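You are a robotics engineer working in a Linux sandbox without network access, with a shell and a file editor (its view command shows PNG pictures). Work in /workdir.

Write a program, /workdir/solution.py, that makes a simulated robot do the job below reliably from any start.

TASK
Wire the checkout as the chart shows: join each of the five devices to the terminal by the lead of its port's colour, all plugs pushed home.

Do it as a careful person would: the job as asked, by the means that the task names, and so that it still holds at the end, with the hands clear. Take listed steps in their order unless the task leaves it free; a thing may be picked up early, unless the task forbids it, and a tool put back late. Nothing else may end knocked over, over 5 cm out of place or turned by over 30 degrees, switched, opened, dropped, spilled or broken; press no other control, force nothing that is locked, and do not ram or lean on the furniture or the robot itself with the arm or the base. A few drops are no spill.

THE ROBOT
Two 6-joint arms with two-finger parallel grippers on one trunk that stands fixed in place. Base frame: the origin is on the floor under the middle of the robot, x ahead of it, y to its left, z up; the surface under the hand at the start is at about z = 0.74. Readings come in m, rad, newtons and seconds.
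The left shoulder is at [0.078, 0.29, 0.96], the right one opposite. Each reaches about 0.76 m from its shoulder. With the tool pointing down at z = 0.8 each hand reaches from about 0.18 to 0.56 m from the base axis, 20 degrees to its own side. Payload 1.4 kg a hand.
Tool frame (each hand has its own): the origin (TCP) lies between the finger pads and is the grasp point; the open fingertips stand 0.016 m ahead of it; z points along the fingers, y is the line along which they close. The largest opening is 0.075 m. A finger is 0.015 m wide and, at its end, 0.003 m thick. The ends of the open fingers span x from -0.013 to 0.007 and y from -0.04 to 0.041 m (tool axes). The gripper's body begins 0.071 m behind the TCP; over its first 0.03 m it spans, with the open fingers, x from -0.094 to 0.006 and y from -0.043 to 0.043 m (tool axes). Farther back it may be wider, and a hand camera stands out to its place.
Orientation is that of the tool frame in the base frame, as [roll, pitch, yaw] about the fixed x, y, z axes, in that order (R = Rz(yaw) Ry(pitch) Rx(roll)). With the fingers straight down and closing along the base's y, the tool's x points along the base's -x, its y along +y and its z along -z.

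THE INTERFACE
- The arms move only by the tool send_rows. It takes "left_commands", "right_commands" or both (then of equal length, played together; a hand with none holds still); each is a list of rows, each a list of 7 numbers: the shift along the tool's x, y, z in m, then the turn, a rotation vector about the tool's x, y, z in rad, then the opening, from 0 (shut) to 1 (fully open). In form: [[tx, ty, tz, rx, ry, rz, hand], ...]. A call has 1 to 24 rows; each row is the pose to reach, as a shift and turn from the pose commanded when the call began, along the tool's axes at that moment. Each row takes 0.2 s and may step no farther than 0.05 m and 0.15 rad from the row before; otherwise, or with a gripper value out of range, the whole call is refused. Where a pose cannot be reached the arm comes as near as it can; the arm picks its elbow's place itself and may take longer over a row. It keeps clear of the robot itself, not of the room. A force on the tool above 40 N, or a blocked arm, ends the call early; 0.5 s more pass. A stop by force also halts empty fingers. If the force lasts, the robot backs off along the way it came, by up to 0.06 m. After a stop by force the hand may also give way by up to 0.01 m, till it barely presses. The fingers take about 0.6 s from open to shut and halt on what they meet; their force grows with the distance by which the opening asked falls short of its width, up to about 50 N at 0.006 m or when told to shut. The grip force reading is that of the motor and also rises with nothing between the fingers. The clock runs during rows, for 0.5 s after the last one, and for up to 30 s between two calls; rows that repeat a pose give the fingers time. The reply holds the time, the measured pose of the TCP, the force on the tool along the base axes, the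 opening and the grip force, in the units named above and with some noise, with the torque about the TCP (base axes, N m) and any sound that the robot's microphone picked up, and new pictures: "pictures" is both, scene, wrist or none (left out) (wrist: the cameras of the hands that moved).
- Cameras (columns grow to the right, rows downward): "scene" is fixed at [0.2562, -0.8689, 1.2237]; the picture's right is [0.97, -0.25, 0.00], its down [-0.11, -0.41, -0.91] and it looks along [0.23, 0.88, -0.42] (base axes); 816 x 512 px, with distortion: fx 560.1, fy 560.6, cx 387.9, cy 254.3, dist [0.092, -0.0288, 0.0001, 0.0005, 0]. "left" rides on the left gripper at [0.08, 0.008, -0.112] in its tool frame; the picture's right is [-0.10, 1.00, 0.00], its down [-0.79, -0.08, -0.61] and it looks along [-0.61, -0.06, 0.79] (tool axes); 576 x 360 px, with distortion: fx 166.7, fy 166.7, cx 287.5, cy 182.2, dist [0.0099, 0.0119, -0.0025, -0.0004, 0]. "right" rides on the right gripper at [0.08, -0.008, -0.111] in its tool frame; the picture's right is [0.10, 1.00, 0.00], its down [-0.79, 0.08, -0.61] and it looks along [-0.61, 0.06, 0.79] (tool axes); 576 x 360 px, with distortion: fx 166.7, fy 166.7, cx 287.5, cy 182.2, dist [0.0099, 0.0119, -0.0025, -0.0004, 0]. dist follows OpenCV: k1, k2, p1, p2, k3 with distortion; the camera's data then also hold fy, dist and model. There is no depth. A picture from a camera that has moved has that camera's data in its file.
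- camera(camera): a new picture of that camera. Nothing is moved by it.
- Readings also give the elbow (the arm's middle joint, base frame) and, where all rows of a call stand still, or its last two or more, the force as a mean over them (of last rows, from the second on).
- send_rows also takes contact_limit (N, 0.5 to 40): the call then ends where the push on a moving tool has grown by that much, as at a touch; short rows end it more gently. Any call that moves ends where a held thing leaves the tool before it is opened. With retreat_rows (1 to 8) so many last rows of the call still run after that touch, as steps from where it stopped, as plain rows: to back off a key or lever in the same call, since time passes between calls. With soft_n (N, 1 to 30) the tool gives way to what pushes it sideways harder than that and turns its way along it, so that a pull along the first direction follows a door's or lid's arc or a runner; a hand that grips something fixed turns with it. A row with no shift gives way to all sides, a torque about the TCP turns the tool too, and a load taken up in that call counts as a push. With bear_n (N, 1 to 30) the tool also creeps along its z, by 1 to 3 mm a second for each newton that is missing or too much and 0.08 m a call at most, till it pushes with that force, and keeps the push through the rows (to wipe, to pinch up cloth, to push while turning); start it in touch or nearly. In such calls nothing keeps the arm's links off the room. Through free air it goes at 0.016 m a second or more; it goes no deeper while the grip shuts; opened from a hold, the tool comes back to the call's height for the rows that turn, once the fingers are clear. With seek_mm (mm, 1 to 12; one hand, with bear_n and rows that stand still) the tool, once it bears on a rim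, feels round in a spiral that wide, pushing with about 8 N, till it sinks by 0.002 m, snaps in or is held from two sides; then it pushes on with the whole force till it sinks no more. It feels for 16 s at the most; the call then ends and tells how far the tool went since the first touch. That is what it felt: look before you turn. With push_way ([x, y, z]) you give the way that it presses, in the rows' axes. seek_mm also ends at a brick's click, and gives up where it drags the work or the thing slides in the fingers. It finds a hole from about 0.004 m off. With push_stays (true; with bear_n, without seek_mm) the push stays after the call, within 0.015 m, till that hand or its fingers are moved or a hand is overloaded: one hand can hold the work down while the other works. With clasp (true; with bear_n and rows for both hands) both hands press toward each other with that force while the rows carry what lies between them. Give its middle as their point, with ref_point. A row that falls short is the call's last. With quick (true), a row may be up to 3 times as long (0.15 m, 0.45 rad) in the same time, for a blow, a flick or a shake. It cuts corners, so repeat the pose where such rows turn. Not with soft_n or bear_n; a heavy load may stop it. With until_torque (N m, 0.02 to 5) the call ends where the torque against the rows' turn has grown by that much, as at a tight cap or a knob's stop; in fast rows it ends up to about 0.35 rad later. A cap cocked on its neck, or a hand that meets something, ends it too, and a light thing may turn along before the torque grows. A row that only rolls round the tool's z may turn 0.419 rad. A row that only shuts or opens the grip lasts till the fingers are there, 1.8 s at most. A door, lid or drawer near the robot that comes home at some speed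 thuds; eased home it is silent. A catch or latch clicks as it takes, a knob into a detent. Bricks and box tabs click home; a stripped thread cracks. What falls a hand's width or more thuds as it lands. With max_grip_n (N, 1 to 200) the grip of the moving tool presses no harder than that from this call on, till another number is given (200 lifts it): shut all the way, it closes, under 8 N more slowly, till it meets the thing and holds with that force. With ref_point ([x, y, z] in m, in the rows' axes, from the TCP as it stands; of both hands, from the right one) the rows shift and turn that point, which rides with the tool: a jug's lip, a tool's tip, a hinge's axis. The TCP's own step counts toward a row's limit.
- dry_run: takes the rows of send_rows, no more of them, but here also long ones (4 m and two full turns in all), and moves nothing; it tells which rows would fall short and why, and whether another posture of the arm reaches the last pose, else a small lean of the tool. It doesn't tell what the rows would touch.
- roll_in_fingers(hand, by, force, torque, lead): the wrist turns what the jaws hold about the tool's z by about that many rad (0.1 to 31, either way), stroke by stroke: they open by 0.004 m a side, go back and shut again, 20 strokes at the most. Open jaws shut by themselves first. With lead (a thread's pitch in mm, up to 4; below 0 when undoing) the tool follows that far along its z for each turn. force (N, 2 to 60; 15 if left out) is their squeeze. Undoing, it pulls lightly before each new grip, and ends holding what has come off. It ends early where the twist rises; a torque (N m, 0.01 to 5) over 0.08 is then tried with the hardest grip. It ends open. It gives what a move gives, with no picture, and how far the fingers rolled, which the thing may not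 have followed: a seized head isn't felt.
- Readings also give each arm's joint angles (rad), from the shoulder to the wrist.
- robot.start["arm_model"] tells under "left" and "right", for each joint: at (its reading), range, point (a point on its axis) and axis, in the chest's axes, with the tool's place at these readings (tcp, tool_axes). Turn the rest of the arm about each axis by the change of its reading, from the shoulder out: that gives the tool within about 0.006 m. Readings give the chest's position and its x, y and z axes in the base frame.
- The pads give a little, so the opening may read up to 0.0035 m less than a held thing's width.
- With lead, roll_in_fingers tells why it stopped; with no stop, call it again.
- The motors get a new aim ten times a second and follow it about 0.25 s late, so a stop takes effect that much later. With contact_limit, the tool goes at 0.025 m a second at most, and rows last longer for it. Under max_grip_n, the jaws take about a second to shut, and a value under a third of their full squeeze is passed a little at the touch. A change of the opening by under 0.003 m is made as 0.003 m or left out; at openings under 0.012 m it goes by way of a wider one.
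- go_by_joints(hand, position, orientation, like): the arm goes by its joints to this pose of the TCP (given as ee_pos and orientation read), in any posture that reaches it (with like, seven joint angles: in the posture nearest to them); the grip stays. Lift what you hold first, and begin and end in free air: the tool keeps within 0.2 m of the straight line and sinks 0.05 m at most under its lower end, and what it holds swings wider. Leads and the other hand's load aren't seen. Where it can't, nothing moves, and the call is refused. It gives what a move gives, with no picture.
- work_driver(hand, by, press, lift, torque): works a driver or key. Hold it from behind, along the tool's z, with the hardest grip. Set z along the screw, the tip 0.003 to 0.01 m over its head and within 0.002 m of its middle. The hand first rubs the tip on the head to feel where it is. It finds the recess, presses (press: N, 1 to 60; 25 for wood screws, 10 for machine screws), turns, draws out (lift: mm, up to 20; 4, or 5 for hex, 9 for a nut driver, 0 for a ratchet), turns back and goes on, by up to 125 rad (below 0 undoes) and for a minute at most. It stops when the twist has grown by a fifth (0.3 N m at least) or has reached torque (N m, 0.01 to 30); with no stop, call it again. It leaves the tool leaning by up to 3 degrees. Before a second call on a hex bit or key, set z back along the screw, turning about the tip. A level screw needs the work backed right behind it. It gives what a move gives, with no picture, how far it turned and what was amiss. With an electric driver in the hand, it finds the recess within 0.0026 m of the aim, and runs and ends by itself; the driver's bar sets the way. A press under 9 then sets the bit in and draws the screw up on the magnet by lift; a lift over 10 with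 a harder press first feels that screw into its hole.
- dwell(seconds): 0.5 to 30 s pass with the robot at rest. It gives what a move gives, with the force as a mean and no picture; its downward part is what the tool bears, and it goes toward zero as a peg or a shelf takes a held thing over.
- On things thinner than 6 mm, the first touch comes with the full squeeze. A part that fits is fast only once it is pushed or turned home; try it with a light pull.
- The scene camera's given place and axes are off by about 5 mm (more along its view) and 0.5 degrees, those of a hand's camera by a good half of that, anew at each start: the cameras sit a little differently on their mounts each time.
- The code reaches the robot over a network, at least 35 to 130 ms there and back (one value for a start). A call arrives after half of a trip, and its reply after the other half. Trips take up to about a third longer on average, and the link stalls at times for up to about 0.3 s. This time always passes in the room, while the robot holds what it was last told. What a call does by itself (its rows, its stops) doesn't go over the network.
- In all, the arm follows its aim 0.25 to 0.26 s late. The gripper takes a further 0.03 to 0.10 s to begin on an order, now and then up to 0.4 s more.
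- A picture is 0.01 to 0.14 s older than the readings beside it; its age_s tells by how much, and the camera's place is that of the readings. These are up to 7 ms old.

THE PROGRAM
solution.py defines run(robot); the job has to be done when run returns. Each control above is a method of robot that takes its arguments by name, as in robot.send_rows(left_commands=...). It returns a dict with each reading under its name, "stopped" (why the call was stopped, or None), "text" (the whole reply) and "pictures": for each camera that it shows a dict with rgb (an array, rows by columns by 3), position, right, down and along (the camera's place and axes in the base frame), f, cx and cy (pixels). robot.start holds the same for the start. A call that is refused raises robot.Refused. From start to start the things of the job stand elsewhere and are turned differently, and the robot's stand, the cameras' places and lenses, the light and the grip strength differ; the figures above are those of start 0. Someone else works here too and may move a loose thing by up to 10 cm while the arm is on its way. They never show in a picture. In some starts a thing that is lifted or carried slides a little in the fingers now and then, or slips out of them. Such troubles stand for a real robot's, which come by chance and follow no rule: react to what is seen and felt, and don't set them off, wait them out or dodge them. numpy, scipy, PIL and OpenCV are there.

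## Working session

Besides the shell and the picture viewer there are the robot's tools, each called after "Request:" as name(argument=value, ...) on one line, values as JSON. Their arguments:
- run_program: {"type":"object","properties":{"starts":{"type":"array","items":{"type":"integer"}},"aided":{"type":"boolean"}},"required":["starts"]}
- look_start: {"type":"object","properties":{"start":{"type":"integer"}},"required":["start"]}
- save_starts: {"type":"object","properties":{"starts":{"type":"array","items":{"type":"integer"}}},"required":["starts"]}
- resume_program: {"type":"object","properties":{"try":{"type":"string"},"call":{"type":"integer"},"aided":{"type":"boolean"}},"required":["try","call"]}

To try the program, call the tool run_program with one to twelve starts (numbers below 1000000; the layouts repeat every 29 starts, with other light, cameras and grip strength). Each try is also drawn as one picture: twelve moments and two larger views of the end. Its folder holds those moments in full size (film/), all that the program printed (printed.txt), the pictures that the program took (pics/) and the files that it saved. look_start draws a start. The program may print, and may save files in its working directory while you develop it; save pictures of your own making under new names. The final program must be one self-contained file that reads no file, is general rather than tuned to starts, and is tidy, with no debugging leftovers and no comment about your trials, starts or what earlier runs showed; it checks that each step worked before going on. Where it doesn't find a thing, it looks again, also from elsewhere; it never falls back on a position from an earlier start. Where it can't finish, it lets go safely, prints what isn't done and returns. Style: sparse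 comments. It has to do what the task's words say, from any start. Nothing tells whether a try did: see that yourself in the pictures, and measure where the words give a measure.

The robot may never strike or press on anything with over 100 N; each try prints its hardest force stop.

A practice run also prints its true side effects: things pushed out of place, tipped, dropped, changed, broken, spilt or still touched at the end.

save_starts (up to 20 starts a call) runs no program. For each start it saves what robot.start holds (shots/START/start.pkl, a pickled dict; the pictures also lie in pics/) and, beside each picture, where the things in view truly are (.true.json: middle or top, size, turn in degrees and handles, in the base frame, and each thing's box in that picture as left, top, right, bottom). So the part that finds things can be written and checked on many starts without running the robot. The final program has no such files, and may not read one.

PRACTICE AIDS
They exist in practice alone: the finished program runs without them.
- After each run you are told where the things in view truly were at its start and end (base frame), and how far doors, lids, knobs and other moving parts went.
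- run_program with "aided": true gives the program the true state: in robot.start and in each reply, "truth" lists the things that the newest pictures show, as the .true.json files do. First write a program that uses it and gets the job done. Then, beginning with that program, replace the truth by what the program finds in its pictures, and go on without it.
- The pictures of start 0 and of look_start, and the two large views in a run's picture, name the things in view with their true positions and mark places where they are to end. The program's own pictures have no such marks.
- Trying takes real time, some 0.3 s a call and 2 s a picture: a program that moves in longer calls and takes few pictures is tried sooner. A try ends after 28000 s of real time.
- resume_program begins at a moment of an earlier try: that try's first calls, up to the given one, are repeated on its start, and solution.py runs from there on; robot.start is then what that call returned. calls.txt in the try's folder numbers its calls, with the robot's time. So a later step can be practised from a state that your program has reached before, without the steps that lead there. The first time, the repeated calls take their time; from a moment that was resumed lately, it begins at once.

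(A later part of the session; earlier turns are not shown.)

```bash
cd /workdir; cat src/d_job.py
```

```text
class Grip:
    """A way to take a plug by its sides. With flip the hand faces the cable; roll is its lean at the port."""

    def __init__(self, arm, tilt, back=0.0, flip=0.0, roll=0.0):
        self.arm, self.tilt, self.back, self.flip, self.roll = arm, tilt, back, flip, roll

    def pose(self, middle, yaw, lift=0.0, rolled=False):
        R = turn(rolled * self.roll * heading(yaw)) @ hand_axes(yaw + self.flip, self.tilt)
        return middle - self.back * heading(yaw) - 0.016 * R[:, 2] + (lift - 0.003) * UP, R


class Hold:
    """A plug in a hand, kept in the frame of that hand's camera."""

    def __init__(self, view, plug):
        self.arm, self.colour, self.width = view.arm, plug.colour, view.opening
        self.roll = 0.0
        self.take(view, plug)

    def take(self, view, plug):
        self.middle, self.axes = (plug.middle - view.eye) @ view.R, view.R.T @ plug.axes

    def plug(self):
        eye, R = self.arm.camera(self.arm.angles())
        return Plug(self.colour, eye + R @ self.middle, R @ self.axes)

    def pose_for(self, middle, axes):
        """The hand's pose that puts the plug there, rolled about its pin if the reach asks for it."""
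        plug = self.plug()
        p, R = self.arm.pose()
        swing = axes @ turn([self.roll, 0, 0]) @ plug.axes.T
        return middle + swing @ (p - plug.middle), swing @ R


class Hands:
    """Looking, taking, carrying and plugging in."""

    def __init__(self, robot):
        self.arms = [Arm(robot, "left"), Arm(robot, "right")]
        self.row = Row(self.arms)
        self.active = None

    def travel(self, arm, p, R, height=0.85):
        """Move an empty hand over the leads to a pose, with the other one out of the way."""
        if arm is not self.active:
            self.stow(self.arms[arm is self.arms[0]])
            self.active = arm
        start, axes = arm.pose()
        swing = np.linalg.norm(turn_between(axes, R))
        if np.linalg.norm((p - start)[:2]) > 0.015 or swing > 0.3:
            if start[2] < height - 0.01:
                arm.move(np.r_[start[:2], height], axes)
            if swing > 2:
                between = np.r_[(start + p)[:2] / 2, max(height, start[2])]
                arm.move(between, hand_axes(np.arctan2(*(between - arm.shoulder)[1::-1]), 0.2))
            if p[2] < height - 0.01:
                arm.move(np.r_[p[:2], height], R)
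        arm.move(p, R)

    def stow(self, arm):
        start, axes = arm.pose()
        rest = np.array([0.33, 0.34 * arm.side, 0.97])
        if np.linalg.norm(start - rest) > 0.03:
            if start[2] < 0.86:
                arm.move(np.r_[start[:2], 0.88], axes)
            arm.move(rest, hand_axes(0.0, 0.35))

    def look(self, arm, rough=False):
        view = arm.picture()
        view.good = self.row.register(view, rough)
        note("look", view)  #D
        return view

    def best_arm(self, p, R):
        return max(self.arms, key=lambda arm: min(arm.ease(p, R), 0.15) + 0.01 * (arm is self.active))

    def reachable(self, arm, place, depth, z, yaw, tilt):
        """The pose in front of the row, or the nearest one along the row that the arm can take."""
        R = hand_axes(self.row.yaw + yaw, tilt)
        for shift in sorted(np.arange(-0.3, 0.31, 0.03), key=abs):
            p = self.row.point(place + shift, depth, z)
            if arm.ease(p, R) > 0.05:
                return p, R
        return None

    def look_down(self, place, depth, z=0.88):
        """A picture of the counter round a spot, from as nearly above it as an arm can get."""
        row = self.row
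        for tilt, back in ((0.0, 0.0), (0.0, -0.05), (0.25, 0.0), (0.25, 0.06)):
            p, R = row.point(place, depth + back - 0.01, z), hand_axes(row.yaw, tilt)
            arm = self.best_arm(p, R)
            if arm.ease(p, R) > 0.03:
                break
        pose = self.reachable(arm, place, depth + back - 0.01, z, 0.0, tilt)
        if not pose:
            raise Trouble("a part of the counter is out of sight")
        arm.grip = 0.0
        self.travel(arm, *pose)
        return self.look(arm)

    def find_row(self):
        for radius, z in ((0.32, 0.88), (0.37, 0.87), (0.29, 0.84)):
            for arm, yaw in zip(self.arms * 2, (0.0, 0.0, 0.75, -0.75)):
                arm.grip = 0.0
                p = (radius + 0.07 * abs(yaw)) * heading(yaw + 0.2 * arm.side * (yaw == 0)) + z * UP
                self.travel(arm, p, hand_axes(yaw, 0.5))
                view = arm.picture()
                if self.row.begin(view):
                    return view
        raise Trouble("the ports were not found")

    def survey(self):
        """Find the ten ports, and let both arms learn their errors from them."""
        row = self.row
        first = self.find_row()
        place = row.spot(first.tcp)[0]
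        stands = [(0.0, 0.17, 0.85, 0.0, 0.55), (0.05, 0.14, 0.83, 0.3, 0.6), (0.12, 0.12, 0.86, -0.3, 0.4)]
        for arm in sorted(self.arms, key=lambda arm: arm is not first.arm):
            arm.grip = 0.0
            for shift, depth, z, yaw, tilt in stands:
                pose = self.reachable(arm, place + shift * arm.side, depth, z, yaw * arm.side, tilt)
                if pose:
                    self.travel(arm, *pose, height=z)
                    view = self.look(arm, rough=True)
                    if view.good:
                        row.discover(view)
        for lap in range(4):
            places = np.linspace(row.places.min() - 0.03, row.places.max() + 0.03, 5 + lap % 2)
            for i, place in enumerate(places if self.active.side < 0 else places[::-1]):
                yaw, tilt = 0.25 * (-1) ** (i + lap), 0.5 + 0.12 * (i % 2)
                arm = self.best_arm(row.point(place, 0.09, 0.82), hand_axes(row.yaw + yaw, tilt))
                pose = self.reachable(arm, place, 0.09, 0.82, yaw, tilt)
                if pose:
                    self.travel(arm, *pose, height=0.82)
                    row.discover(self.look(arm, rough=True))
            for view in row.views:
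                row.discover(view)
                row.measure(view, 0.004)
            complete = row.prune()
            row.adjust(3)
            if complete:
                for arm in self.arms:
                    arm.wall = row.along, row.places.max() + WALL
                return
        raise Trouble("not all ports were found")

    def fits(self, grip, middle, yaw, margin=0.0):
        """Whether a grip can be taken on a plug at that place, clear of the devices and the plugs in them."""
        row, arm = self.row, grip.arm
        p, R = grip.pose(middle, yaw)
        parts = p + np.vstack([HAND, arm.mount[0] + box_corners(0.018)]) @ R.T
        place, depth = row.spot(parts).T
        beside = (place < row.places.min() - 0.07) | (place > row.places.max() + 0.08)
        if np.any((depth < 0.001) & (parts[:, 2] < DEVICE_TOP) & ~beside):
            return False
        for port in row.ports:
            if port.filled and np.any((np.abs(place - row.place(port)) < 0.011) & (depth < 0.04) & (parts[:, 2] < 0.79)):
                return False
        return min(arm.ease(p + lift * UP, R) for lift in (0.0, 0.06)) > margin

    def choose(self, grips, middle, yaw):
        """Those of the grips that can be taken on a plug at that place, the handy ones first."""
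        return sorted((grip for grip in grips if self.fits(grip, middle, yaw)), key=lambda grip: (
            not self.fits(grip, middle, yaw, 0.06), grip.flip + abs(grip.tilt - 0.6),
            -grip.arm.ease(*grip.pose(middle, yaw))))

    def grips(self, middle, yaw):
        return self.choose([Grip(arm, tilt, flip=flip) for flip in (0.0, np.pi) for tilt in (0.6, 0.72, 0.3, 0.0)
                            for arm in self.arms], middle, yaw)

    def pluggers(self, port):
        """The plainest grips that can put a plug into a port. A round pin may be rolled for more reach."""
        row, place = self.row, self.row.place(port)
        middles = [row.point(place, BODY[0] + out, PORT_Z) for out in (0.0, PIN[port.colour] + 0.03)]
        for ways in PLUGGING:
            for roll in (0.0, 0.25, 0.45) if port.colour in ROUND_PINS else (0.0,):
                grips = [Grip(arm, *way, roll=roll * np.sign(place - row.spot(arm.shoulder)[0]))
                         for way in ways for arm in self.arms]
                grips = [grip for grip in grips if all(
                    grip.arm.ease(*grip.pose(middle, row.yaw, rolled=True)) > 0.02 for middle in middles)]
                if grips:
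                    return grips
        return []

    def hover(self, grip, plug):
        """Look at a loose plug from close above it. Gives the plug as it lies now, and the view."""
        arm = grip.arm
        arm.grip = OPEN / 0.075
        p, R = grip.pose(plug.middle, plug.yaw, 0.07)
        self.travel(arm, p, R, height=p[2] if arm.pose()[0][2] < 0.84 else 0.85)
        view = self.look(arm)
        near = [new for new in find_plugs(view, self.row, plug.colour) if np.linalg.norm(new.middle - plug.middle) < 0.025]
        same = fit_plug(view, self.row, plug, LYING * 0.4)
        if same.score > 0.45 and all(np.linalg.norm(new.middle - same.middle) > 0.015 for new in near):
            return same, view
        if not near:
            raise Missed(f"the {plug.colour} plug is not where it was seen")
        return min(near, key=lambda new: np.linalg.norm(new.middle - plug.middle)), view

    def close_on(self, grip, plug, lift, rolled=False, flatten=False):
        """Lower the open fingers round a plug and shut them. Gives a view of it."""
        arm = grip.arm
        miss = arm.lower(*grip.pose(plug.middle, plug.yaw, lift, rolled))
        if np.linalg.norm(miss[:2]) > 0.005 or miss[2] + lift > 0.009:
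            raise Missed(f"the fingers did not get round the {plug.colour} plug")
        if flatten:
            # In a light grip the plug can turn, and lies down flat as it is pressed on the counter.
            arm.set_grip(0.0, 3)
            arm.pulse(plug.middle, -9 * UP)
        arm.set_grip(0.0)
        view = self.look(arm)
        note("shut", arm, grip.pose(plug.middle, plug.yaw, lift)[0], lift)  #D
        if not 0.016 < arm.opening < 0.0188:
            raise Missed(f"the {plug.colour} plug was not gripped squarely")
        return view

    def grasp(self, grip, plug):
        """Take a plug from the counter; a second time if it does not seem to lie flat."""
        arm, row, colour = grip.arm, self.row, plug.colour
        arm.move(*grip.pose(plug.middle, plug.yaw, 0.032))
        view = self.look(arm)
        plug = fit_plug(view, row, plug, LYING * [0.2, 0.5, 1, 1, 1, 0.3])
        note("low", plug)  #D
        if plug.score < 0.3:
            raise Missed(f"the {colour} plug is not where it was seen")
        view = self.close_on(grip, plug, 0.003 * cable_at(view, plug, (-0.012, 0.008), COLOURS))
        plug = self.gripped(view, grip, plug)
        if plug.score < 0.76:
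            arm.set_grip(0.026)
            arm.move(*grip.pose(plug.middle, plug.yaw, 0.012))
            view = self.close_on(grip, plug, 0.004, flatten=True)
            plug = self.gripped(view, grip, plug)
        return Hold(view, plug)

    def gripped(self, view, grip, plug):
        """The plug as it lies once the fingers have drawn it into line."""
        across = view.tool[:, 1]
        middle = plug.middle + across * ((view.tcp - plug.middle) @ across)
        plug = Plug(plug.colour, middle, turn((np.arctan2(-across[0], across[1]) - grip.flip) * UP))
        note("hold", Hold(view, plug), fit_plug(view, self.row, plug, GRIPPED))  #D
        return fit_plug(view, self.row, plug, GRIPPED)

    def grasp_seated(self, grip, plug):
        arm = grip.arm
        arm.grip = OPEN / 0.075
        self.travel(arm, *grip.pose(plug.middle, plug.yaw, 0.05, True), height=0.83)
        arm.move(*grip.pose(plug.middle, plug.yaw, 0.028, True))
        self.look(arm)
        view = self.close_on(grip, plug, 0.002, True)
        hold = Hold(view, Plug(plug.colour, plug.middle, plug.axes @ turn([grip.roll, 0, 0])))
        hold.roll = grip.roll
        return hold

    def back_out(self, hold, grip):
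        """Draw the held plug back along the counter, from under a cable."""
        plug = hold.plug()
        for back in (0.04, 0.025):
            if self.fits(grip, plug.middle - back * plug.axes[:, 0], plug.yaw):
                p, R = hold.arm.pose()
                return hold.arm.move(p - back * plug.axes[:, 0] + 0.002 * UP, R, 0.01)

    def check(self, hold):
        """Look at the held plug, and note it if it has slid. Tells whether it sits well enough to be plugged in."""
        view, before = self.look(hold.arm), hold.plug()
        same = fit_plug(view, self.row, before, CARRIED)
        note("check", hold, same)  #D
        if same.score > 0.75:
            return True
        slid = best_fit(view, self.row, before, ASKEW, [(x, 0, z) for x in (-0.005, 0, 0.005) for z in (-0.003, 0, 0.003)])
        note("slid", hold, slid)  #D
        pitch = (slid.axes - before.axes)[2, 0]
        if slid.score - same.score > (0.14 if abs(pitch) > 0.09 and hold.colour != "white" else 0.25):
            note("taken")  #D
            hold.take(view, slid)
            return slid.score > 0.6 and -0.27 < pitch < 0.15
        return same.score > 0.4

    def carried(self, hold, stop):
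        """The hand's pose with the plug above a spot, at a yaw."""
        return hold.pose_for(self.row.point(stop[0], stop[1], CARRY_Z), turn(stop[2] * UP))

    def carry(self, hold, place, depth, yaw):
        """Bring the held plug over the others to above a spot. A loose lead is towed well out from the ports."""
        row, plug = self.row, hold.plug()
        start, now = row.spot(plug.middle)
        first, last = (start, max(now, 0.045), yaw + wrap(plug.yaw - yaw)), (place, depth, yaw)
        lanes = [np.linspace(first, last, 2)]
        if len(row.free(hold.colour)) == 2 and abs(place - start) > 0.15:
            lanes[:0] = [np.array([first, (start + share * (place - start), lane, yaw), (place, lane, yaw), last])
                         for lane in (0.19, 0.17, 0.15, 0.13, 0.11) for share in (0.2, 0.5)]
        lanes += [np.array([first, (start + share * (place - start), 0.05, yaw), last]) for share in (0.3, 0.6)]
        route = next((stops for margin in (0.1, 0.0) for stops in lanes if all(
            hold.arm.ease(*self.carried(hold, stop)) > margin
            for a, b in zip(stops, stops[1:]) for stop in np.linspace(a, b, 5)[1:])), (first, last))
        note("route", np.round(route, 3).tolist())  #D
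        for stop in route:
            hold.arm.move(*self.carried(hold, stop), 0.02)

    def lay(self, hold, place, depth, yaw):
        hold.roll = 0.0
        self.carry(hold, place, depth, yaw)
        p, R = hold.pose_for(self.row.point(place, depth, LEVEL), turn(yaw * UP))
        hold.arm.move(p + 0.02 * UP, R, 0.012)
        hold.arm.lower(p, R)

    def insert(self, hold, grip, port, fussy):
        row, arm = self.row, hold.arm
        place, depth = row.place(port), 0.03 + BODY[0] + PIN[port.colour]
        hold.roll = grip.roll
        self.carry(hold, place + 0.03 * np.sign(row.spot(arm.shoulder)[0] - place), depth, row.yaw)
        if not self.check(hold) and fussy:
            raise Trouble(f"the {hold.colour} plug is askew in the fingers")
        arm.move(*self.carried(hold, (place, depth, row.yaw)), 0.02)
        heights, height = [0.002, -0.002, 0.0], 0.0003
        for _ in range(4):
            arm.move(*self.toward(hold, port, [-0.028, 0, height]), 0.01)
            self.approach(hold, port, height)
            depths = self.press(hold, port)
            if port.filled:
                return
            plug, miss = hold.plug(), self.offset(hold, port)
            if len(depths) > 3:
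                # Wedged: the pin is in the hole, but not in line with it.
                hold.axes = hold.axes @ turn([0, 0.05 if miss[2] > -0.0005 else -0.05, 0])
                hold.middle = hold.middle - hold.axes[:, 2] * (miss[2] + (hold.plug().tip - plug.tip)[2])
                height = 0.0003
            elif abs(depths[0] - 0.002) > 0.002:
                # The camera is least sure along its line of sight; a tip that met the face tells that error.
                hold.middle = hold.middle * (1 - (depths[0] - 0.0015) / (hold.middle @ hold.axes[:, 0]))
            elif heights:
                height = heights.pop(0)
        raise Trouble(f"the {hold.colour} plug did not go in")

    def offset(self, hold, port):
        """The plug's tip from the port's middle: inward, along the row and up."""
        return (hold.plug().tip - self.row.middle(port)) @ turn(self.row.yaw * UP)

    def toward(self, hold, port, offset):
        """The hand's pose that puts the tip at that offset, with the plug pointing down a little."""
        level = turn(self.row.yaw * UP)
        axes = level @ turn([0, 0.015, 0])
        return hold.pose_for(self.row.middle(port) + level @ offset - axes[:, 0] * (BODY[0] + PIN[port.colour]), axes)

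    def approach(self, hold, port, height):
        """Step up to the port until the tip enters or stalls. Steady steps keep the joints' friction on one side."""
        arm, looked, stalls = hold.arm, False, 0
        for _ in range(24):
            if not looked and self.offset(hold, port)[0] > -0.013:
                looked = self.look(arm)
            depth = self.offset(hold, port)[0]
            if depth > 0.004 or stalls == 3:
                break
            arm.shift(*self.toward(hold, port, [depth + (0.006 if depth < -0.009 else 0.003), 0, height]), 0.8)
            stalls = stalls + 1 if depth > -0.005 and self.offset(hold, port)[0] < depth + 0.0007 else 0
            note("step", self, hold, port)  #D

    def press(self, hold, port):
        """Push ever harder, while that helps, until the plug snaps home. Gives the depth after each push."""
        arm, depths = hold.arm, []
        arm.heard.discard("snap")
        for force in (6, 12, 22, 24, 27, 30):
            if force > 22 and (depths[-1] < depths[0] + 0.0013 or depths[-1] < depths[-2] - 0.001 or arm.adrift == 2):
                break
            q = arm.angles()
            travel = arm.solve(*self.toward(hold, port, self.offset(hold, port) + [0.002, 0, 0]), q)[0] - q
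            arm.pulse(hold.plug().tip, force * self.row.inward, travel)
            depths.append(self.offset(hold, port)[0])
            note("lean", self, hold, port, force)  #D
            port.filled = "snap" in arm.heard
            if port.filled:
                break
        arm.relax()
        note("end", self, hold, port)  #D
        return depths

    def pull(self, hold, port):
        """Draw a plug back from its port, ever harder if it is caught."""
        arm = hold.arm
        for force in (6, 13, 16, 19, 23, 0):
            if self.offset(hold, port)[0] < 0:
                port.filled = False
                arm.heard.discard("pop")
                return arm.move(*self.toward(hold, port, self.offset(hold, port) * [0, 1, 1] - [0.028, 0, 0]), 0.01)
            if force:
                arm.pulse(hold.plug().tip, -force * self.row.inward)
        arm.relax()
        raise Trouble(f"the {port.colour} plug did not come out")

    def pinch(self, grip, spot, yaw, way):
        """Pinch a cable that lies on the counter, and draw it that way."""
        arm, row = grip.arm, self.row
        arm.grip = OPEN / 0.075
        p, R = grip.pose(row.point(*spot, TABLE + 0.002), yaw)
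        self.travel(arm, p + 0.03 * UP, R)
        try:
            arm.lower(p, R)
            arm.set_grip(0.0)
            arm.move(p + 0.008 * UP, R, 0.01)
            arm.move(*grip.pose(row.point(*spot + way, TABLE + 0.01), yaw), 0.012)
        finally:
            self.let_go(arm)

    def let_go(self, arm):
        arm.set_grip(0.027)
        p, R = arm.pose()
        back = 0.003 * self.row.inward * (self.row.spot(p)[1] < 0.035)
        arm.move(p + 0.03 * UP - back, R, 0.01)
        arm.move(p + 0.07 * UP - back, R)


def cable_at(view, plug, span, colours):
    """Whether a lead of one of these colours lies beside a plug, along that stretch of it."""
    x, y = np.meshgrid(np.arange(*span, 0.002), np.outer([-1, 1], np.linspace(0.014, 0.02, 4)))
    points = plug.middle + np.dstack([x, y, np.full(x.shape, -0.004)]) @ plug.axes.T
    seen = view.sees(points) & (points[..., 2] < PORT_Z)
    return any(np.any(view.sample(points, colour_mask(view, colour))[seen] > 0.6) for colour in colours)
```

```bash
cd /workdir; cat src/e_plan.py; cat src/z_dev.py; cat dev/ed.py
```

```text
class Job(Hands):
    """Decides what to take next, and where to put it."""

    def __init__(self, robot):
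        super().__init__(robot)
        self.counter = None
        self.failures, self.misses, self.setbacks, self.shifted = (dict.fromkeys(COLOURS, 0) for _ in range(4))
        self.laid = {colour: [] for colour in COLOURS}
        self.doubtful = set()

    def scan(self, place, depth):
        try:
            self.counter.update(self.look_down(place, depth))
        except Trouble as trouble:
            print(f"A look at the counter failed: {trouble}")
        note("plugs", self)  #D

    def search(self, colour):
        """Look, from ever farther off, until all loose plugs of a colour are known."""
        row, counter, tried = self.row, self.counter, []
        near = [(0, 0), (0.08, -0.04), (-0.08, -0.04), (0.05, 0.07), (-0.05, 0.07)]
        far = [(side * far, 0) for far in (0.18, 0.32, 0.46, 0.6) for side in (1, -1)]
        while counter.missing(colour) and len(tried) < 14:
            spots = counter.whereabouts(colour) + (near if (counter.owner == colour).sum() > 150 else near + far)
            spots = [spot for spot in np.minimum(spots, [row.places.max() + 0.16, 0.21])
                     if spot[0] > row.places.min() - 0.17 and all(np.linalg.norm(spot - old) > 0.045 for old in tried)]
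            if not spots:
                return
            tried.append(spots[0])
            self.scan(*spots[0])

    def order(self):
        """The leads still to be wired: one that is begun, then those with a wide span and a short way."""
        row = self.row

        def rank(colour):
            first, last = map(row.place, row.of_colour(colour))
            places = [row.spot(plug.middle)[0] for plug in self.counter.plugs[colour]]
            way = abs(np.mean(places or self.counter.whereabouts(colour)[0]) - (first + last) / 2)
            return self.failures[colour] // 6, len(row.free(colour)), way - 0.3 * (last - first)

        return sorted((colour for colour in COLOURS if row.free(colour) and self.failures[colour] < 18), key=rank)

    def handle(self, grip, plug, action):
        """Take a loose plug and do something with it, provided that it lies as it was thought to."""
        row, known = self.row, self.counter.plugs[plug.colour]
        others = [other for other in known if other is not plug]
        known.clear()
        seen, view = self.hover(grip, plug)
        if np.linalg.norm(seen.middle - plug.middle) > 0.015 or abs(wrap(seen.yaw - plug.yaw)) > 0.3:
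            known += others + [seen]
            return
        wired = {port.colour for port in row.ports if port.filled} - {plug.colour}
        covered = cable_at(view, seen, (-0.01, 0.045), wired)

        def take():
            hold = self.grasp(grip, seen)
            self.misses[plug.colour] = 0
            if covered:
                note("covered")  #D
                self.back_out(hold, grip)
            return hold

        self.work_on(grip, seen, take, action)

    def work_on(self, grip, plug, take, action):
        """Take a plug, act and let go, whatever happens."""
        row, arm, hold = self.row, grip.arm, None
        try:
            hold = take()
            action(hold)
        except Trouble as trouble:
            note("trouble", trouble)  #D
            if hold and abs(arm.opening - hold.width) < 0.003:
                self.give_up(hold, grip)
            raise
        finally:
            place, depth = row.spot(arm.pose()[0])
            place += np.clip(row.spot(plug.middle)[0] - place, -0.07, 0.07)
            self.counter.forget(plug.colour, np.array([place, max(depth, 0.13)]))
            self.let_go(arm)

    def give_up(self, hold, grip, dislike=lambda spots: 0.0):
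        """Draw a plug back from the row and lay it down."""
        row, plug = self.row, hold.plug()
        if row.spot(plug.tip)[1] < 0.015:
            port = min(row.of_colour(hold.colour), key=lambda port: np.linalg.norm(self.offset(hold, port)))
            self.pull(hold, port)
        place, depth = row.spot(plug.middle)
        spot = self.find_spot(plug, grip, lambda spots: dislike(spots) + 3 * np.maximum(0.14 - spots[..., 1], 0))
        self.lay(hold, *(spot or (place, max(depth, 0.1), plug.yaw)))

    def find_spot(self, plug, grip, dislike, takers=None):
        """The cheapest spot to lay a plug on with this grip, from which one of the takers can take it again."""
        row, counter = self.row, self.counter
        spots, room = counter.spots[::4, ::4], counter.room(plug.colour)[::4, ::4]

        def beyond(spot, distance):
            return np.linalg.norm(spots - spot, axis=-1) - distance

        cost = beyond(row.spot(plug.middle), 0) + dislike(spots)
        cost += 8 * np.maximum(0.032 - room, 0) + 3 * np.maximum(spots[..., 1] - 0.17, 0) + 9 * (spots[..., 1] < 0.07)
        cost += sum(5 * np.maximum(beyond([row.place(port), 0], 0.19), 0)
                    for port in row.of_colour(plug.colour) if port.filled)
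        cost += sum(5 * np.maximum(-beyond(row.spot(other.middle), 0.06), 0)
                    for other in counter.plugs[plug.colour] if other is not plug)
        cost += sum(0.04 * (beyond(spot, 0.03) < 0) for spot in self.laid[plug.colour])
        options = sorted((cost[i, j] + 0.06 * abs(angle), *spots[i, j], row.yaw + angle)
                         for i, j in np.argwhere(cost < 2) for angle in (0.0, 0.5, -0.5, 1.0, -1.0)
                         if abs(wrap(row.yaw + angle - plug.yaw)) < 2)
        takers = takers or [Grip(arm, 0.6) for arm in self.arms]
        for _, place, depth, yaw in options[:1500]:
            middle = row.point(place, depth, LEVEL)
            if self.fits(grip, middle, yaw, 0.03) and any(
                    all(self.fits(taker, middle, yaw + twist, 0.06) for twist in (-0.35, 0.35)) for taker in takers):
                return place, depth, yaw
        return None

    def shift(self, plug, dislike, takers=None):
        """Lay a plug elsewhere."""
        self.shifted[plug.colour] += 1
        for grip in self.grips(plug.middle, plug.yaw)[:5]:
            spot = self.find_spot(plug, grip, dislike, takers)
            if spot:
                note("shift", self, plug, grip, spot)  #D
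                self.laid[plug.colour].append(spot[:2])
                return self.handle(grip, plug, lambda hold: self.lay(hold, *spot))
        raise Stuck(f"the {plug.colour} plug cannot be moved")

    def find_drag(self, colour):
        """A grip, spot, yaw and way for drawing a lead by its cable into the open and toward its ports."""
        row = self.row
        middle = np.mean([row.place(port) for port in row.of_colour(colour)])
        for spot, along in self.counter.strands(colour)[:40:2]:
            ways = np.array([[middle, 0.28] - spot, [middle - spot[0], 0.01], [0, 1]])
            for yaw in along + np.array([0.0, 0.5, -0.5]):
                for grip in self.grips(row.point(*spot, TABLE + 0.002), yaw):
                    for way in 0.08 * ways / np.linalg.norm(ways, axis=1, keepdims=True):
                        if self.fits(grip, row.point(*spot + way, TABLE + 0.01), yaw):
                            return grip, spot, yaw, way
        raise Trouble(f"the {colour} lead is out of reach")

    def drag(self, colour):
        self.scan(*self.find_drag(colour)[1])
        grip, spot, yaw, way = self.find_drag(colour)
        note("==== drag", colour, grip.arm.name, grip.tilt, spot, round(yaw, 2), way)  #D
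        self.counter.forget(colour, spot + way / 2)
        self.pinch(grip, spot, yaw, way)

    def clear_way(self, colour, order):
        """Move one plug from where this lead is going to lie. Tells whether there was one."""
        row, counter = self.row, self.counter
        blockers = [plug for other in order if other != colour and self.shifted[other] < 6
                    for plug in counter.plugs[other] if counter.cover(colour, row.spot(plug.middle)) < 1]
        if not blockers:
            return False
        plug = max(blockers, key=lambda plug: (bool(self.grips(plug.middle, plug.yaw)), row.spot(plug.middle)[1]))
        earlier = order[1:order.index(plug.colour)]
        try:
            self.shift(plug, lambda spots: 9.0 * (counter.cover(colour, spots) < 1.17)
                       + 0.08 * np.any([counter.cover(other, spots) < 1.17 for other in earlier], 0))
        except Trouble as trouble:
            note("TROUBLE", trouble)  #D
            self.count(plug.colour, trouble)
        return True

    def wire(self, colour):
        """Plug in one plug of a lead, or bring it within reach of the arm that can. The plug that leads goes first."""
        row, failures = self.row, self.failures[colour]
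        plugs = sorted(self.counter.plugs[colour], key=lambda plug: row.spot(plug.middle)[0])
        ports = row.free(colour)
        if not plugs:
            raise Stuck(f"no {colour} plug was found")
        if len(plugs) < len(ports):
            ports = [ports[int(row.spot(plugs[0].middle)[0] > self.counter.whereabouts(colour)[0])]]
        pairs = list(zip(plugs, ports))
        if (sum(row.place(port) - row.spot(plug.middle)[0] for plug, port in pairs) > 0) != (failures % 8 > 5):
            pairs.reverse()
        plug, port = pairs[0]
        takers = self.pluggers(port)
        if not takers:
            raise Trouble(f"a {colour} port is out of reach")
        for grip in self.choose(takers, plug.middle, plug.yaw) if abs(wrap(plug.yaw - row.yaw)) < 2 else ():
            note("wire", self, plug, grip, port)  #D
            return self.handle(grip, plug, lambda hold: self.insert(hold, grip, port, failures % 3 < 2))
        if len(pairs) == 1 or self.grips(plug.middle, plug.yaw):
            return self.shift(plug, lambda spots: 1.3 * np.maximum(np.abs(spots[..., 0] - row.place(port)) - 0.12, 0),
                              takers)
        other = pairs[1][0]
        self.shift(other, lambda spots: 3 * np.maximum(row.spot(other.middle)[1] + 0.08 - spots[..., 1], 0))

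    def look_at_seat(self, place):
        """A close picture of the plugs round a place of the row, with landmarks if that can be had."""
        row, view = self.row, None
        for tilt, depth, near in ((0.15, 0.03, 0.01), (0.4, 0.045, 0.01), (0.6, 0.06, 0.04), (0.6, 0.07, 0.3)):
            arm = self.best_arm(row.point(place, depth, 0.832), hand_axes(row.yaw, tilt))
            pose = self.reachable(arm, place, depth, 0.832, 0.0, tilt)
            if pose and abs(row.spot(pose[0])[0] - place) < near:
                arm.grip = 0.0
                self.travel(arm, *pose, height=0.832)
                view = self.look(arm)
                if len(view.marks) >= 2:
                    break
        if view is None:
            raise Trouble("a port is out of sight")
        return view

    def inspect(self, ports):
        """See which of these ports hold a plug, and push home one that stands out. Tells whether all was as thought."""
        row, view, proud, right = self.row, None, [], True
        way = -self.active.side
        for port in sorted(ports, key=lambda port: way * row.place(port)):
            seat = row.seat(port)
            if view is None or abs((view.eye - seat.middle) @ row.along) > 0.06:
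                view = self.look_at_seat(row.place(port) + 0.025 * way)
            fits = [best_fit(view, row, seat, SEATED, [(-out, 0, 0)]) for out in (0.0, 0.003, 0.006, 0.01)]
            out, plug = max((((seat.middle - plug.middle) @ row.inward, plug) for plug in fits),
                            key=lambda fit: fit[1].score - (fit[0] < -0.0012) - 5 * fit[0])
            note("seat", self, port, plug)  #D
            bare = view.plate(row.middle(port), row.along, port.colour, 0.003)[1]
            there = bare < 0.55 if port.filled else bare < 0.4 and plug.score > 0.35
            if there and port.pushes < 3 and (not port.filled or out > (0.0035 if port.pushes else 0.0015)):
                proud.append((port, Plug(port.colour, seat.middle - max(out, 0) * row.inward, seat.axes)))
            elif port.filled and not there:
                port.filled = right = False
                self.counter.forget(port.colour, np.array([row.place(port), 0.1]))
        for port, plug in proud:
            self.push_home(port, plug)
        return right and not proud

    def work_on_seated(self, port, plug, action):
        takers = self.pluggers(port)
        if not takers:
            raise Trouble(f"a {port.colour} port is out of reach")
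        grip = max(takers, key=lambda grip: grip.arm.ease(*grip.pose(plug.middle, plug.yaw, rolled=True)) - grip.tilt)
        note("wire", self, plug, grip, port)  #D
        self.work_on(grip, plug, lambda: self.grasp_seated(grip, plug), lambda hold: action(hold, grip))

    def push_home(self, port, plug):
        """Push on a plug that stands out. One that had not snapped in before and does not now is taken out."""
        latched = port.filled and not port.pushes
        port.pushes += 1

        def action(hold, grip):
            self.press(hold, port)
            port.filled |= latched
            if not port.filled:
                self.give_up(hold, grip)

        self.work_on_seated(port, plug, action)

    def tow_out(self, port):
        """Unplug a lead whose other plug cannot be brought to its port, and tow it into the open."""
        self.work_on_seated(port, self.row.seat(port), lambda hold, grip: self.give_up(
            hold, grip, lambda spots: 3 * np.maximum(0.19 - spots[..., 1], 0)))

    def count(self, colour, trouble):
        """Keep track of what goes wrong with a lead."""
        self.failures[colour] += 1
        self.setbacks[colour] += 1
        self.misses[colour] += isinstance(trouble, Missed) + isinstance(trouble, Stuck)
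        if isinstance(trouble, Stuck) and self.counter.missing(colour):
            self.doubtful.update(self.row.of_colour(colour))

    def step(self, order):
        """Do the next thing toward wiring the first of these leads."""
        row, colour = self.row, order[0]
        for other in order:
            if self.misses[other] > 1:
                self.misses[other] = 0
                self.search(other)
                return self.drag(other)
        for other in order:
            if other == colour or self.counter.missing(other) == 2 and self.failures[other] < 3:
                self.search(other)
        seated = [port for port in row.of_colour(colour) if port.filled]
        if seated and self.setbacks[colour] > 5:
            self.setbacks[colour] = 0
            self.tow_out(seated[0])
        elif seated or not self.clear_way(colour, order):
            self.wire(colour)

    def work(self):
        row = self.row
        self.survey()
        self.counter = Counter(row)
        places = np.linspace(row.places.min() - 0.05, row.places.max() + 0.05, 5)
        for place in places if self.active.side < 0 else places[::-1]:
            self.scan(place, 0.15)
        for colour in COLOURS:
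            self.search(colour)
        for _ in range(140):
            order = self.order()
            if sum(self.failures.values()) > 14: break  #D
            if not order or any("pop" in arm.heard for arm in self.arms):
                self.doubtful.update(port for port in row.ports if port.filled)
            try:
                if self.doubtful or not order:
                    ports, self.doubtful = self.doubtful, set()
                    for arm in self.arms:
                        arm.heard.clear()
                    if self.inspect(ports) and not order:
                        return
                else:
                    self.step(order)
            except Trouble as trouble:
                note("TROUBLE", trouble)  #D
                if order:
                    self.count(order[0], trouble)







import pickle, time, traceback
np.set_printoptions(precision=4, suppress=True, linewidth=170)
LOG = []; EV = []
NOTES = open('notes.txt', 'w')
def say(*a): print(*a, file=NOTES, flush=True)
class Rec:
    def __init__(s, robot):
        s.robot = robot; s.Refused = robot.Refused; s.start = robot.start; LOG.append(robot.start); s.n = 0; s.last = robot.start; s.truth = robot.start.get('truth', [])
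    def send_rows(s, **k):
        r = s.robot.send_rows(**k); s.n += 1; r['call'] = s.n; r['args'] = k; LOG.append(r); s.last = r
        if r.get('truth') and r.get('pictures'): s.truth = r['truth']
        if s.n > 1500: raise RuntimeError('cap')
        if r['stopped']: say(s.n, '  STOPPED', r['stopped'][:70])
        if 'out of reach' in r['text']: say(s.n, '  STOPPED short', r['text'].partition('can: ')[2][:90].split('\n')[0])
        if 'heard' in r['text']: say(s.n, '  ', heard(r))
        return r
    def camera(s, **k):
        s.n += 1; r = s.robot.camera(**k); LOG.append(dict(call=s.n)); return r
def mm(x): return np.round(np.array(x) * 1000, 1)
def heard(r): return [l for l in r['text'].split('\n') if 'heard' in l]
def note(tag, *a):
    n = REC.n
    if tag == 'look':
        v = a[0]; v.call = n; v.reply = {k: x for k, x in REC.last.items() if k != 'pictures'}; v.command = v.arm.command
        say(n, 'look', v.arm.name, len(v.marks), mm(v.slack))
    elif tag == 'plugs':
        j = a[0]; say(n, 'plugs', ' '.join(c[0] + ':' + ','.join('(%.0f %.0f %.0f)' % (*j.row.spot(p.middle) * 1000, np.degrees(wrap(p.yaw - j.row.yaw))) for p in ps) for c, ps in j.counter.plugs.items()))
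    elif tag == 'low': say(n, 'low', a[0].middle, round(np.degrees(a[0].yaw), 1), round(a[0].score, 2))
    elif tag == 'shut': say(n, 'shut', mm(a[0].pose()[0] - a[1]), a[0].opening, 'lift', a[2])
    elif tag in ('shift', 'wire'):
        j, p, g, t = a; say(n, '====', tag, p.colour, mm(j.row.spot(p.middle)), round(np.degrees(wrap(p.yaw - j.row.yaw))), g.arm.name, g.tilt, 'f'*round(g.flip/3)+'r'*round(abs(g.roll)*4), '->', (mm(t[:2]), round(np.degrees(t[2] - j.row.yaw))) if tag == 'shift' else mm(j.row.place(t)), 't', REC.last['t'])
    elif tag == 'seat':
        j, port, p = a; s = j.row.seat(port); say(n, 'seat', port.colour, mm(j.row.place(port)), mm((p.middle - s.middle) @ s.axes), round(p.score, 2))
    elif tag in ('hold', 'check', 'slid'):
        h, p = a; o = h.plug(); P, R = h.arm.pose()
        T = [t for t in REC.last.get('truth', []) if t['name'] == h.colour + ' plug']
        if T: tag += ' true %d' % (min(T, key=lambda t: np.linalg.norm(t['centre'] - p.middle))['tilt'] - 90)
        say(n, tag, 'moved', mm((p.middle - o.middle) @ o.axes), np.degrees(o.axes.T @ turn_between(o.axes, p.axes)).round(1), 'tip', mm((p.tip - o.tip) @ o.axes), 'score %.2f' % p.score, 'from tcp', mm((p.middle - P) @ p.axes), 'pitch %.1f' % np.degrees(p.axes[2, 0]))
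    elif tag in ('step', 'lean', 'end'):
        j, h, port = a[:3]; e = np.degrees(turn_between(turn(j.row.yaw * UP), h.plug().axes)).round(1); pl = h.plug()
        T = [t for t in REC.last.get('truth', []) if t['name'] == port.colour + ' plug']
        t = min(T, key=lambda t: np.linalg.norm(t['centre'] - pl.middle)) if T else None
        EV.append((n, tag, port.colour, j.row.place(port), h.arm.name, j.offset(h, port), pl.middle, pl.axes, t, a[3:], 'snap' in h.arm.heard))
        say(n, ' ', tag, mm(j.offset(h, port)), e, *a[3:], *((mm(t['centre']), t['yaw'], t['tilt']) if t else ()))
    else: say(n, tag, *a)
def save(job):
    for a in job.arms: a.robot = None
    for v in job.row.views: v.rgb = np.clip(v.rgb * 0.7 + 0.5, 0, 255).astype(np.uint8)
    def plain(o): return {k: x for k, x in o.__dict__.items() if k not in ('arm', 'marks', 'robot')}
    for r in LOG[1:]:
        for k, p in r.get('pictures', {}).items(): p['rgb'] = None
    pickle.dump(dict(log=LOG, ev=EV, arms=[plain(a) for a in job.arms], row=(job.row.yaw, job.row.distance, job.row.places), ports=[plain(p) for p in job.row.ports],
        views=[dict(plain(v), side=v.arm.name, marks=[(job.row.ports.index(m[0]), *m[1:]) for m in v.marks]) for v in job.row.views]), open('log.pkl', 'wb'))
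def run(robot):
    global REC
    REC = Rec(robot); job = Job(REC)
    try: main(job)
    except Exception as e: say(traceback.format_exc()); print('CRASH', repr(e)[:100])
    print('cpu', time.process_time(), 'FILLED', sum(p.filled for p in job.row.ports), job.failures); save(job)
def sub(f,a,b):
    s=open(f).read(); assert s.count(a)==1,(f,a,s.count(a)); open(f,'w').write(s.replace(a,b))
def cut(f,a,b,new):
    s=open(f).read(); i=s.index(a); j=s.index(b,i) if b else len(s); open(f,'w').write(s[:i]+new+s[j:])
A='src/a_arm.py'; B='src/b_view.py'; C='src/c_plug.py'; D='src/d_job.py'; E='src/e_plan.py'; Z='src/z_dev.py'
```

```bash
cd /workdir; ls runs | tail -15; ls shots | head -40 | tr '\n' ' '; cat dev/ev.sh dev/f2.py dev/sh.py dev/v1.py dev/c1.py; ls runs/030_start23
```

```text
024_start9
025_start7
026_start15
026_start16
026_start17
030_start11
030_start13
030_start18
030_start19
030_start20
030_start21
030_start22
030_start23
030_start8
030_start9
0 1 10 11 12 13 14 15 16 17 18 19 2 20 21 22 23 24 25 26 27 28 3 4 5 6 7 8 9 900000 900001 900002 900003 900004 900005 900006 900007 900008 900009 900010 #!/bin/bash
# events of a run: ev.sh run [from] [to]
f=runs/$1/notes.txt; [ -f $f ] || f=runs/$1/printed.txt
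grep -E "====|  end|TROUBLE|slid|pop|STOPPED" $f | grep -v "^ " | awk -v a=${2:-0} -v b=${3:-99999} '$1>=a && $1<=b' | sed -E 's/array//; s/stopped in row//; s/the commanded pos.*//; s/ t [0-9.]+$//; s/ +/ /g; s/\.[0-9]?([] ,])/\1/g; s/\[ /[/g; s/==== //' | cut -c1-110
# recall of find_plugs on top views, against truth
exec(open('dev/off.py').read())
import collections,re
real=fit_plug; TR=[]
def fit_plug(v,row,p,s):
    f=real(v,row,p,s); TR.append((p,f)); return f
S=collections.defaultdict(list); misses=[]; false=[]
for d in sorted(glob.glob(sys.argv[1])):
    row=load(d); by={r.get('call'):r for r in row.log[1:]}
    calls=[int(l.split()[0]) for l in open(d+'/notes.txt') if re.match(r'\d+ plugs',l)]
    mid=np.mean(row.places); y0=min((0,0.05,0.1),key=lambda y:abs(y-0.0283-mid))-0.0283; face=0.524 if row.distance>0.5 else 0.474
    for c in sorted(set(calls))[::int(sys.argv[2]) if len(sys.argv)>2 else 1]:
        if c not in row.by: continue
        v=row.by[c]; T=[(t['name'].split()[0],row.point(t['centre'][1]-y0+mid,face-t['centre'][0],t['centre'][2]),t) for t in by[c]['truth'] if 'plug' in t['name']]
        for p in row.ports: p.filled=any(np.linalg.norm(row.seat(p).middle-x[1])<0.008 for x in T)
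        for col in COLOURS:
            TR.clear(); F=find_plugs(v,row,col)
            for f in F:
                if not any(k==col and np.linalg.norm((f.middle-x)[:2])<0.01 for k,x,t in T): false.append((d[5:],c,col,mm(row.spot(f.middle)) if 0 else np.round(row.spot(f.middle),3),round(f.score,2)))
            for k,x,t in T:
                if k!=col or x[2]>0.76 or np.linalg.norm((x-v.eye)[:2])>1.1*(v.eye[2]-TABLE) or not v.sees(x+1.5*box_corners(BODY)).all(): continue
                hit=[f for f in F if np.linalg.norm((f.middle-x)[:2])<0.01]
                ok=bool(hit) and abs(wrap(hit[0].yaw-np.radians(t['yaw']+90)))<0.35
                S[col].append((ok,hit[0].score if hit else np.nan))
                if not ok: misses.append((d[5:],c,col,np.round(row.spot(x),3),t['tilt'],'yaw' if hit else '',[(round(p.score,2),round(f.score,2)) for p,f in TR if np.linalg.norm((p.middle-x)[:2])<0.015]))
for k,x in S.items(): x=np.array(x); print(k,len(x),x[:,0].mean().round(3),np.nanpercentile(x[:,1],[5,25,50]).round(2))
for m in misses[:45]: print(*m)
print('false',len(false))
for m in false[:25]: print(*m)
# show views by call: sh.py run calls...
exec(open('dev/off.py').read())
row=load('runs/'+sys.argv[1]); ims=[]
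for c in map(int,sys.argv[2:]):
    c=min(row.by,key=lambda k:abs(k-c)); v=row.by[c]; im=np.clip(v.rgb[...,::-1]*1.1,0,255).astype(np.uint8).copy()
    cv2.putText(im,str(c),(5,15),0,0.5,(0,255,255)); ims.append(im)
if len(ims)%2: ims.append(ims[0]*0)
cv2.imwrite('tmp/a.png',np.vstack([np.hstack(ims[i:i+2]) for i in range(0,len(ims),2)]))
exec(open('dev/off.py').read())
row=load(sys.argv[1]); ims=[]
for p in row.ports: p.filled=False
for c in map(int,sys.argv[2:]):
    v=row.by[c]; im,f=top(v,row); t=time.time()
    for col in COLOURS:
        for p in find_plugs(v,row,col):
            cv2.arrowedLine(im,f(p.middle),f(p.tip),(255,0,255),1); cv2.putText(im,'%.2f'%p.score,f(p.middle-0.02*row.along),0,0.4,(255,255,255))
    print(time.time()-t); cv2.putText(im,str(c),(5,15),0,0.5,(0,255,255)); ims.append(im)
if len(ims)%2: ims.append(ims[0]*0)
cv2.imwrite('tmp/a.png',np.vstack([np.hstack(ims[i:i+2]) for i in range(0,len(ims),2)]))
# calls: c1.py run from to
exec(open('dev/off.py').read())
row=load('runs/'+sys.argv[1])
for r in row.log[1:]:
    if int(sys.argv[2])<=r['call']<=int(sys.argv[3]) and 'args' in r:
        s='left' if 'left_commands' in r['args'] else 'right'
        rows=r['args'][s+'_commands']
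        print(r['call'],s[0],len(rows),np.round(rows[-1],3),'|',np.round(r[s+'_ee_pos'],3),np.round(r[s+'_joint angles'],2),np.round(r[s+'_force']),r[s+'_opening'],(r['stopped'] or '')[:50])
calls.txt
film
film.png
log.pkl
notes.txt
pics
printed.txt
solution.py
```

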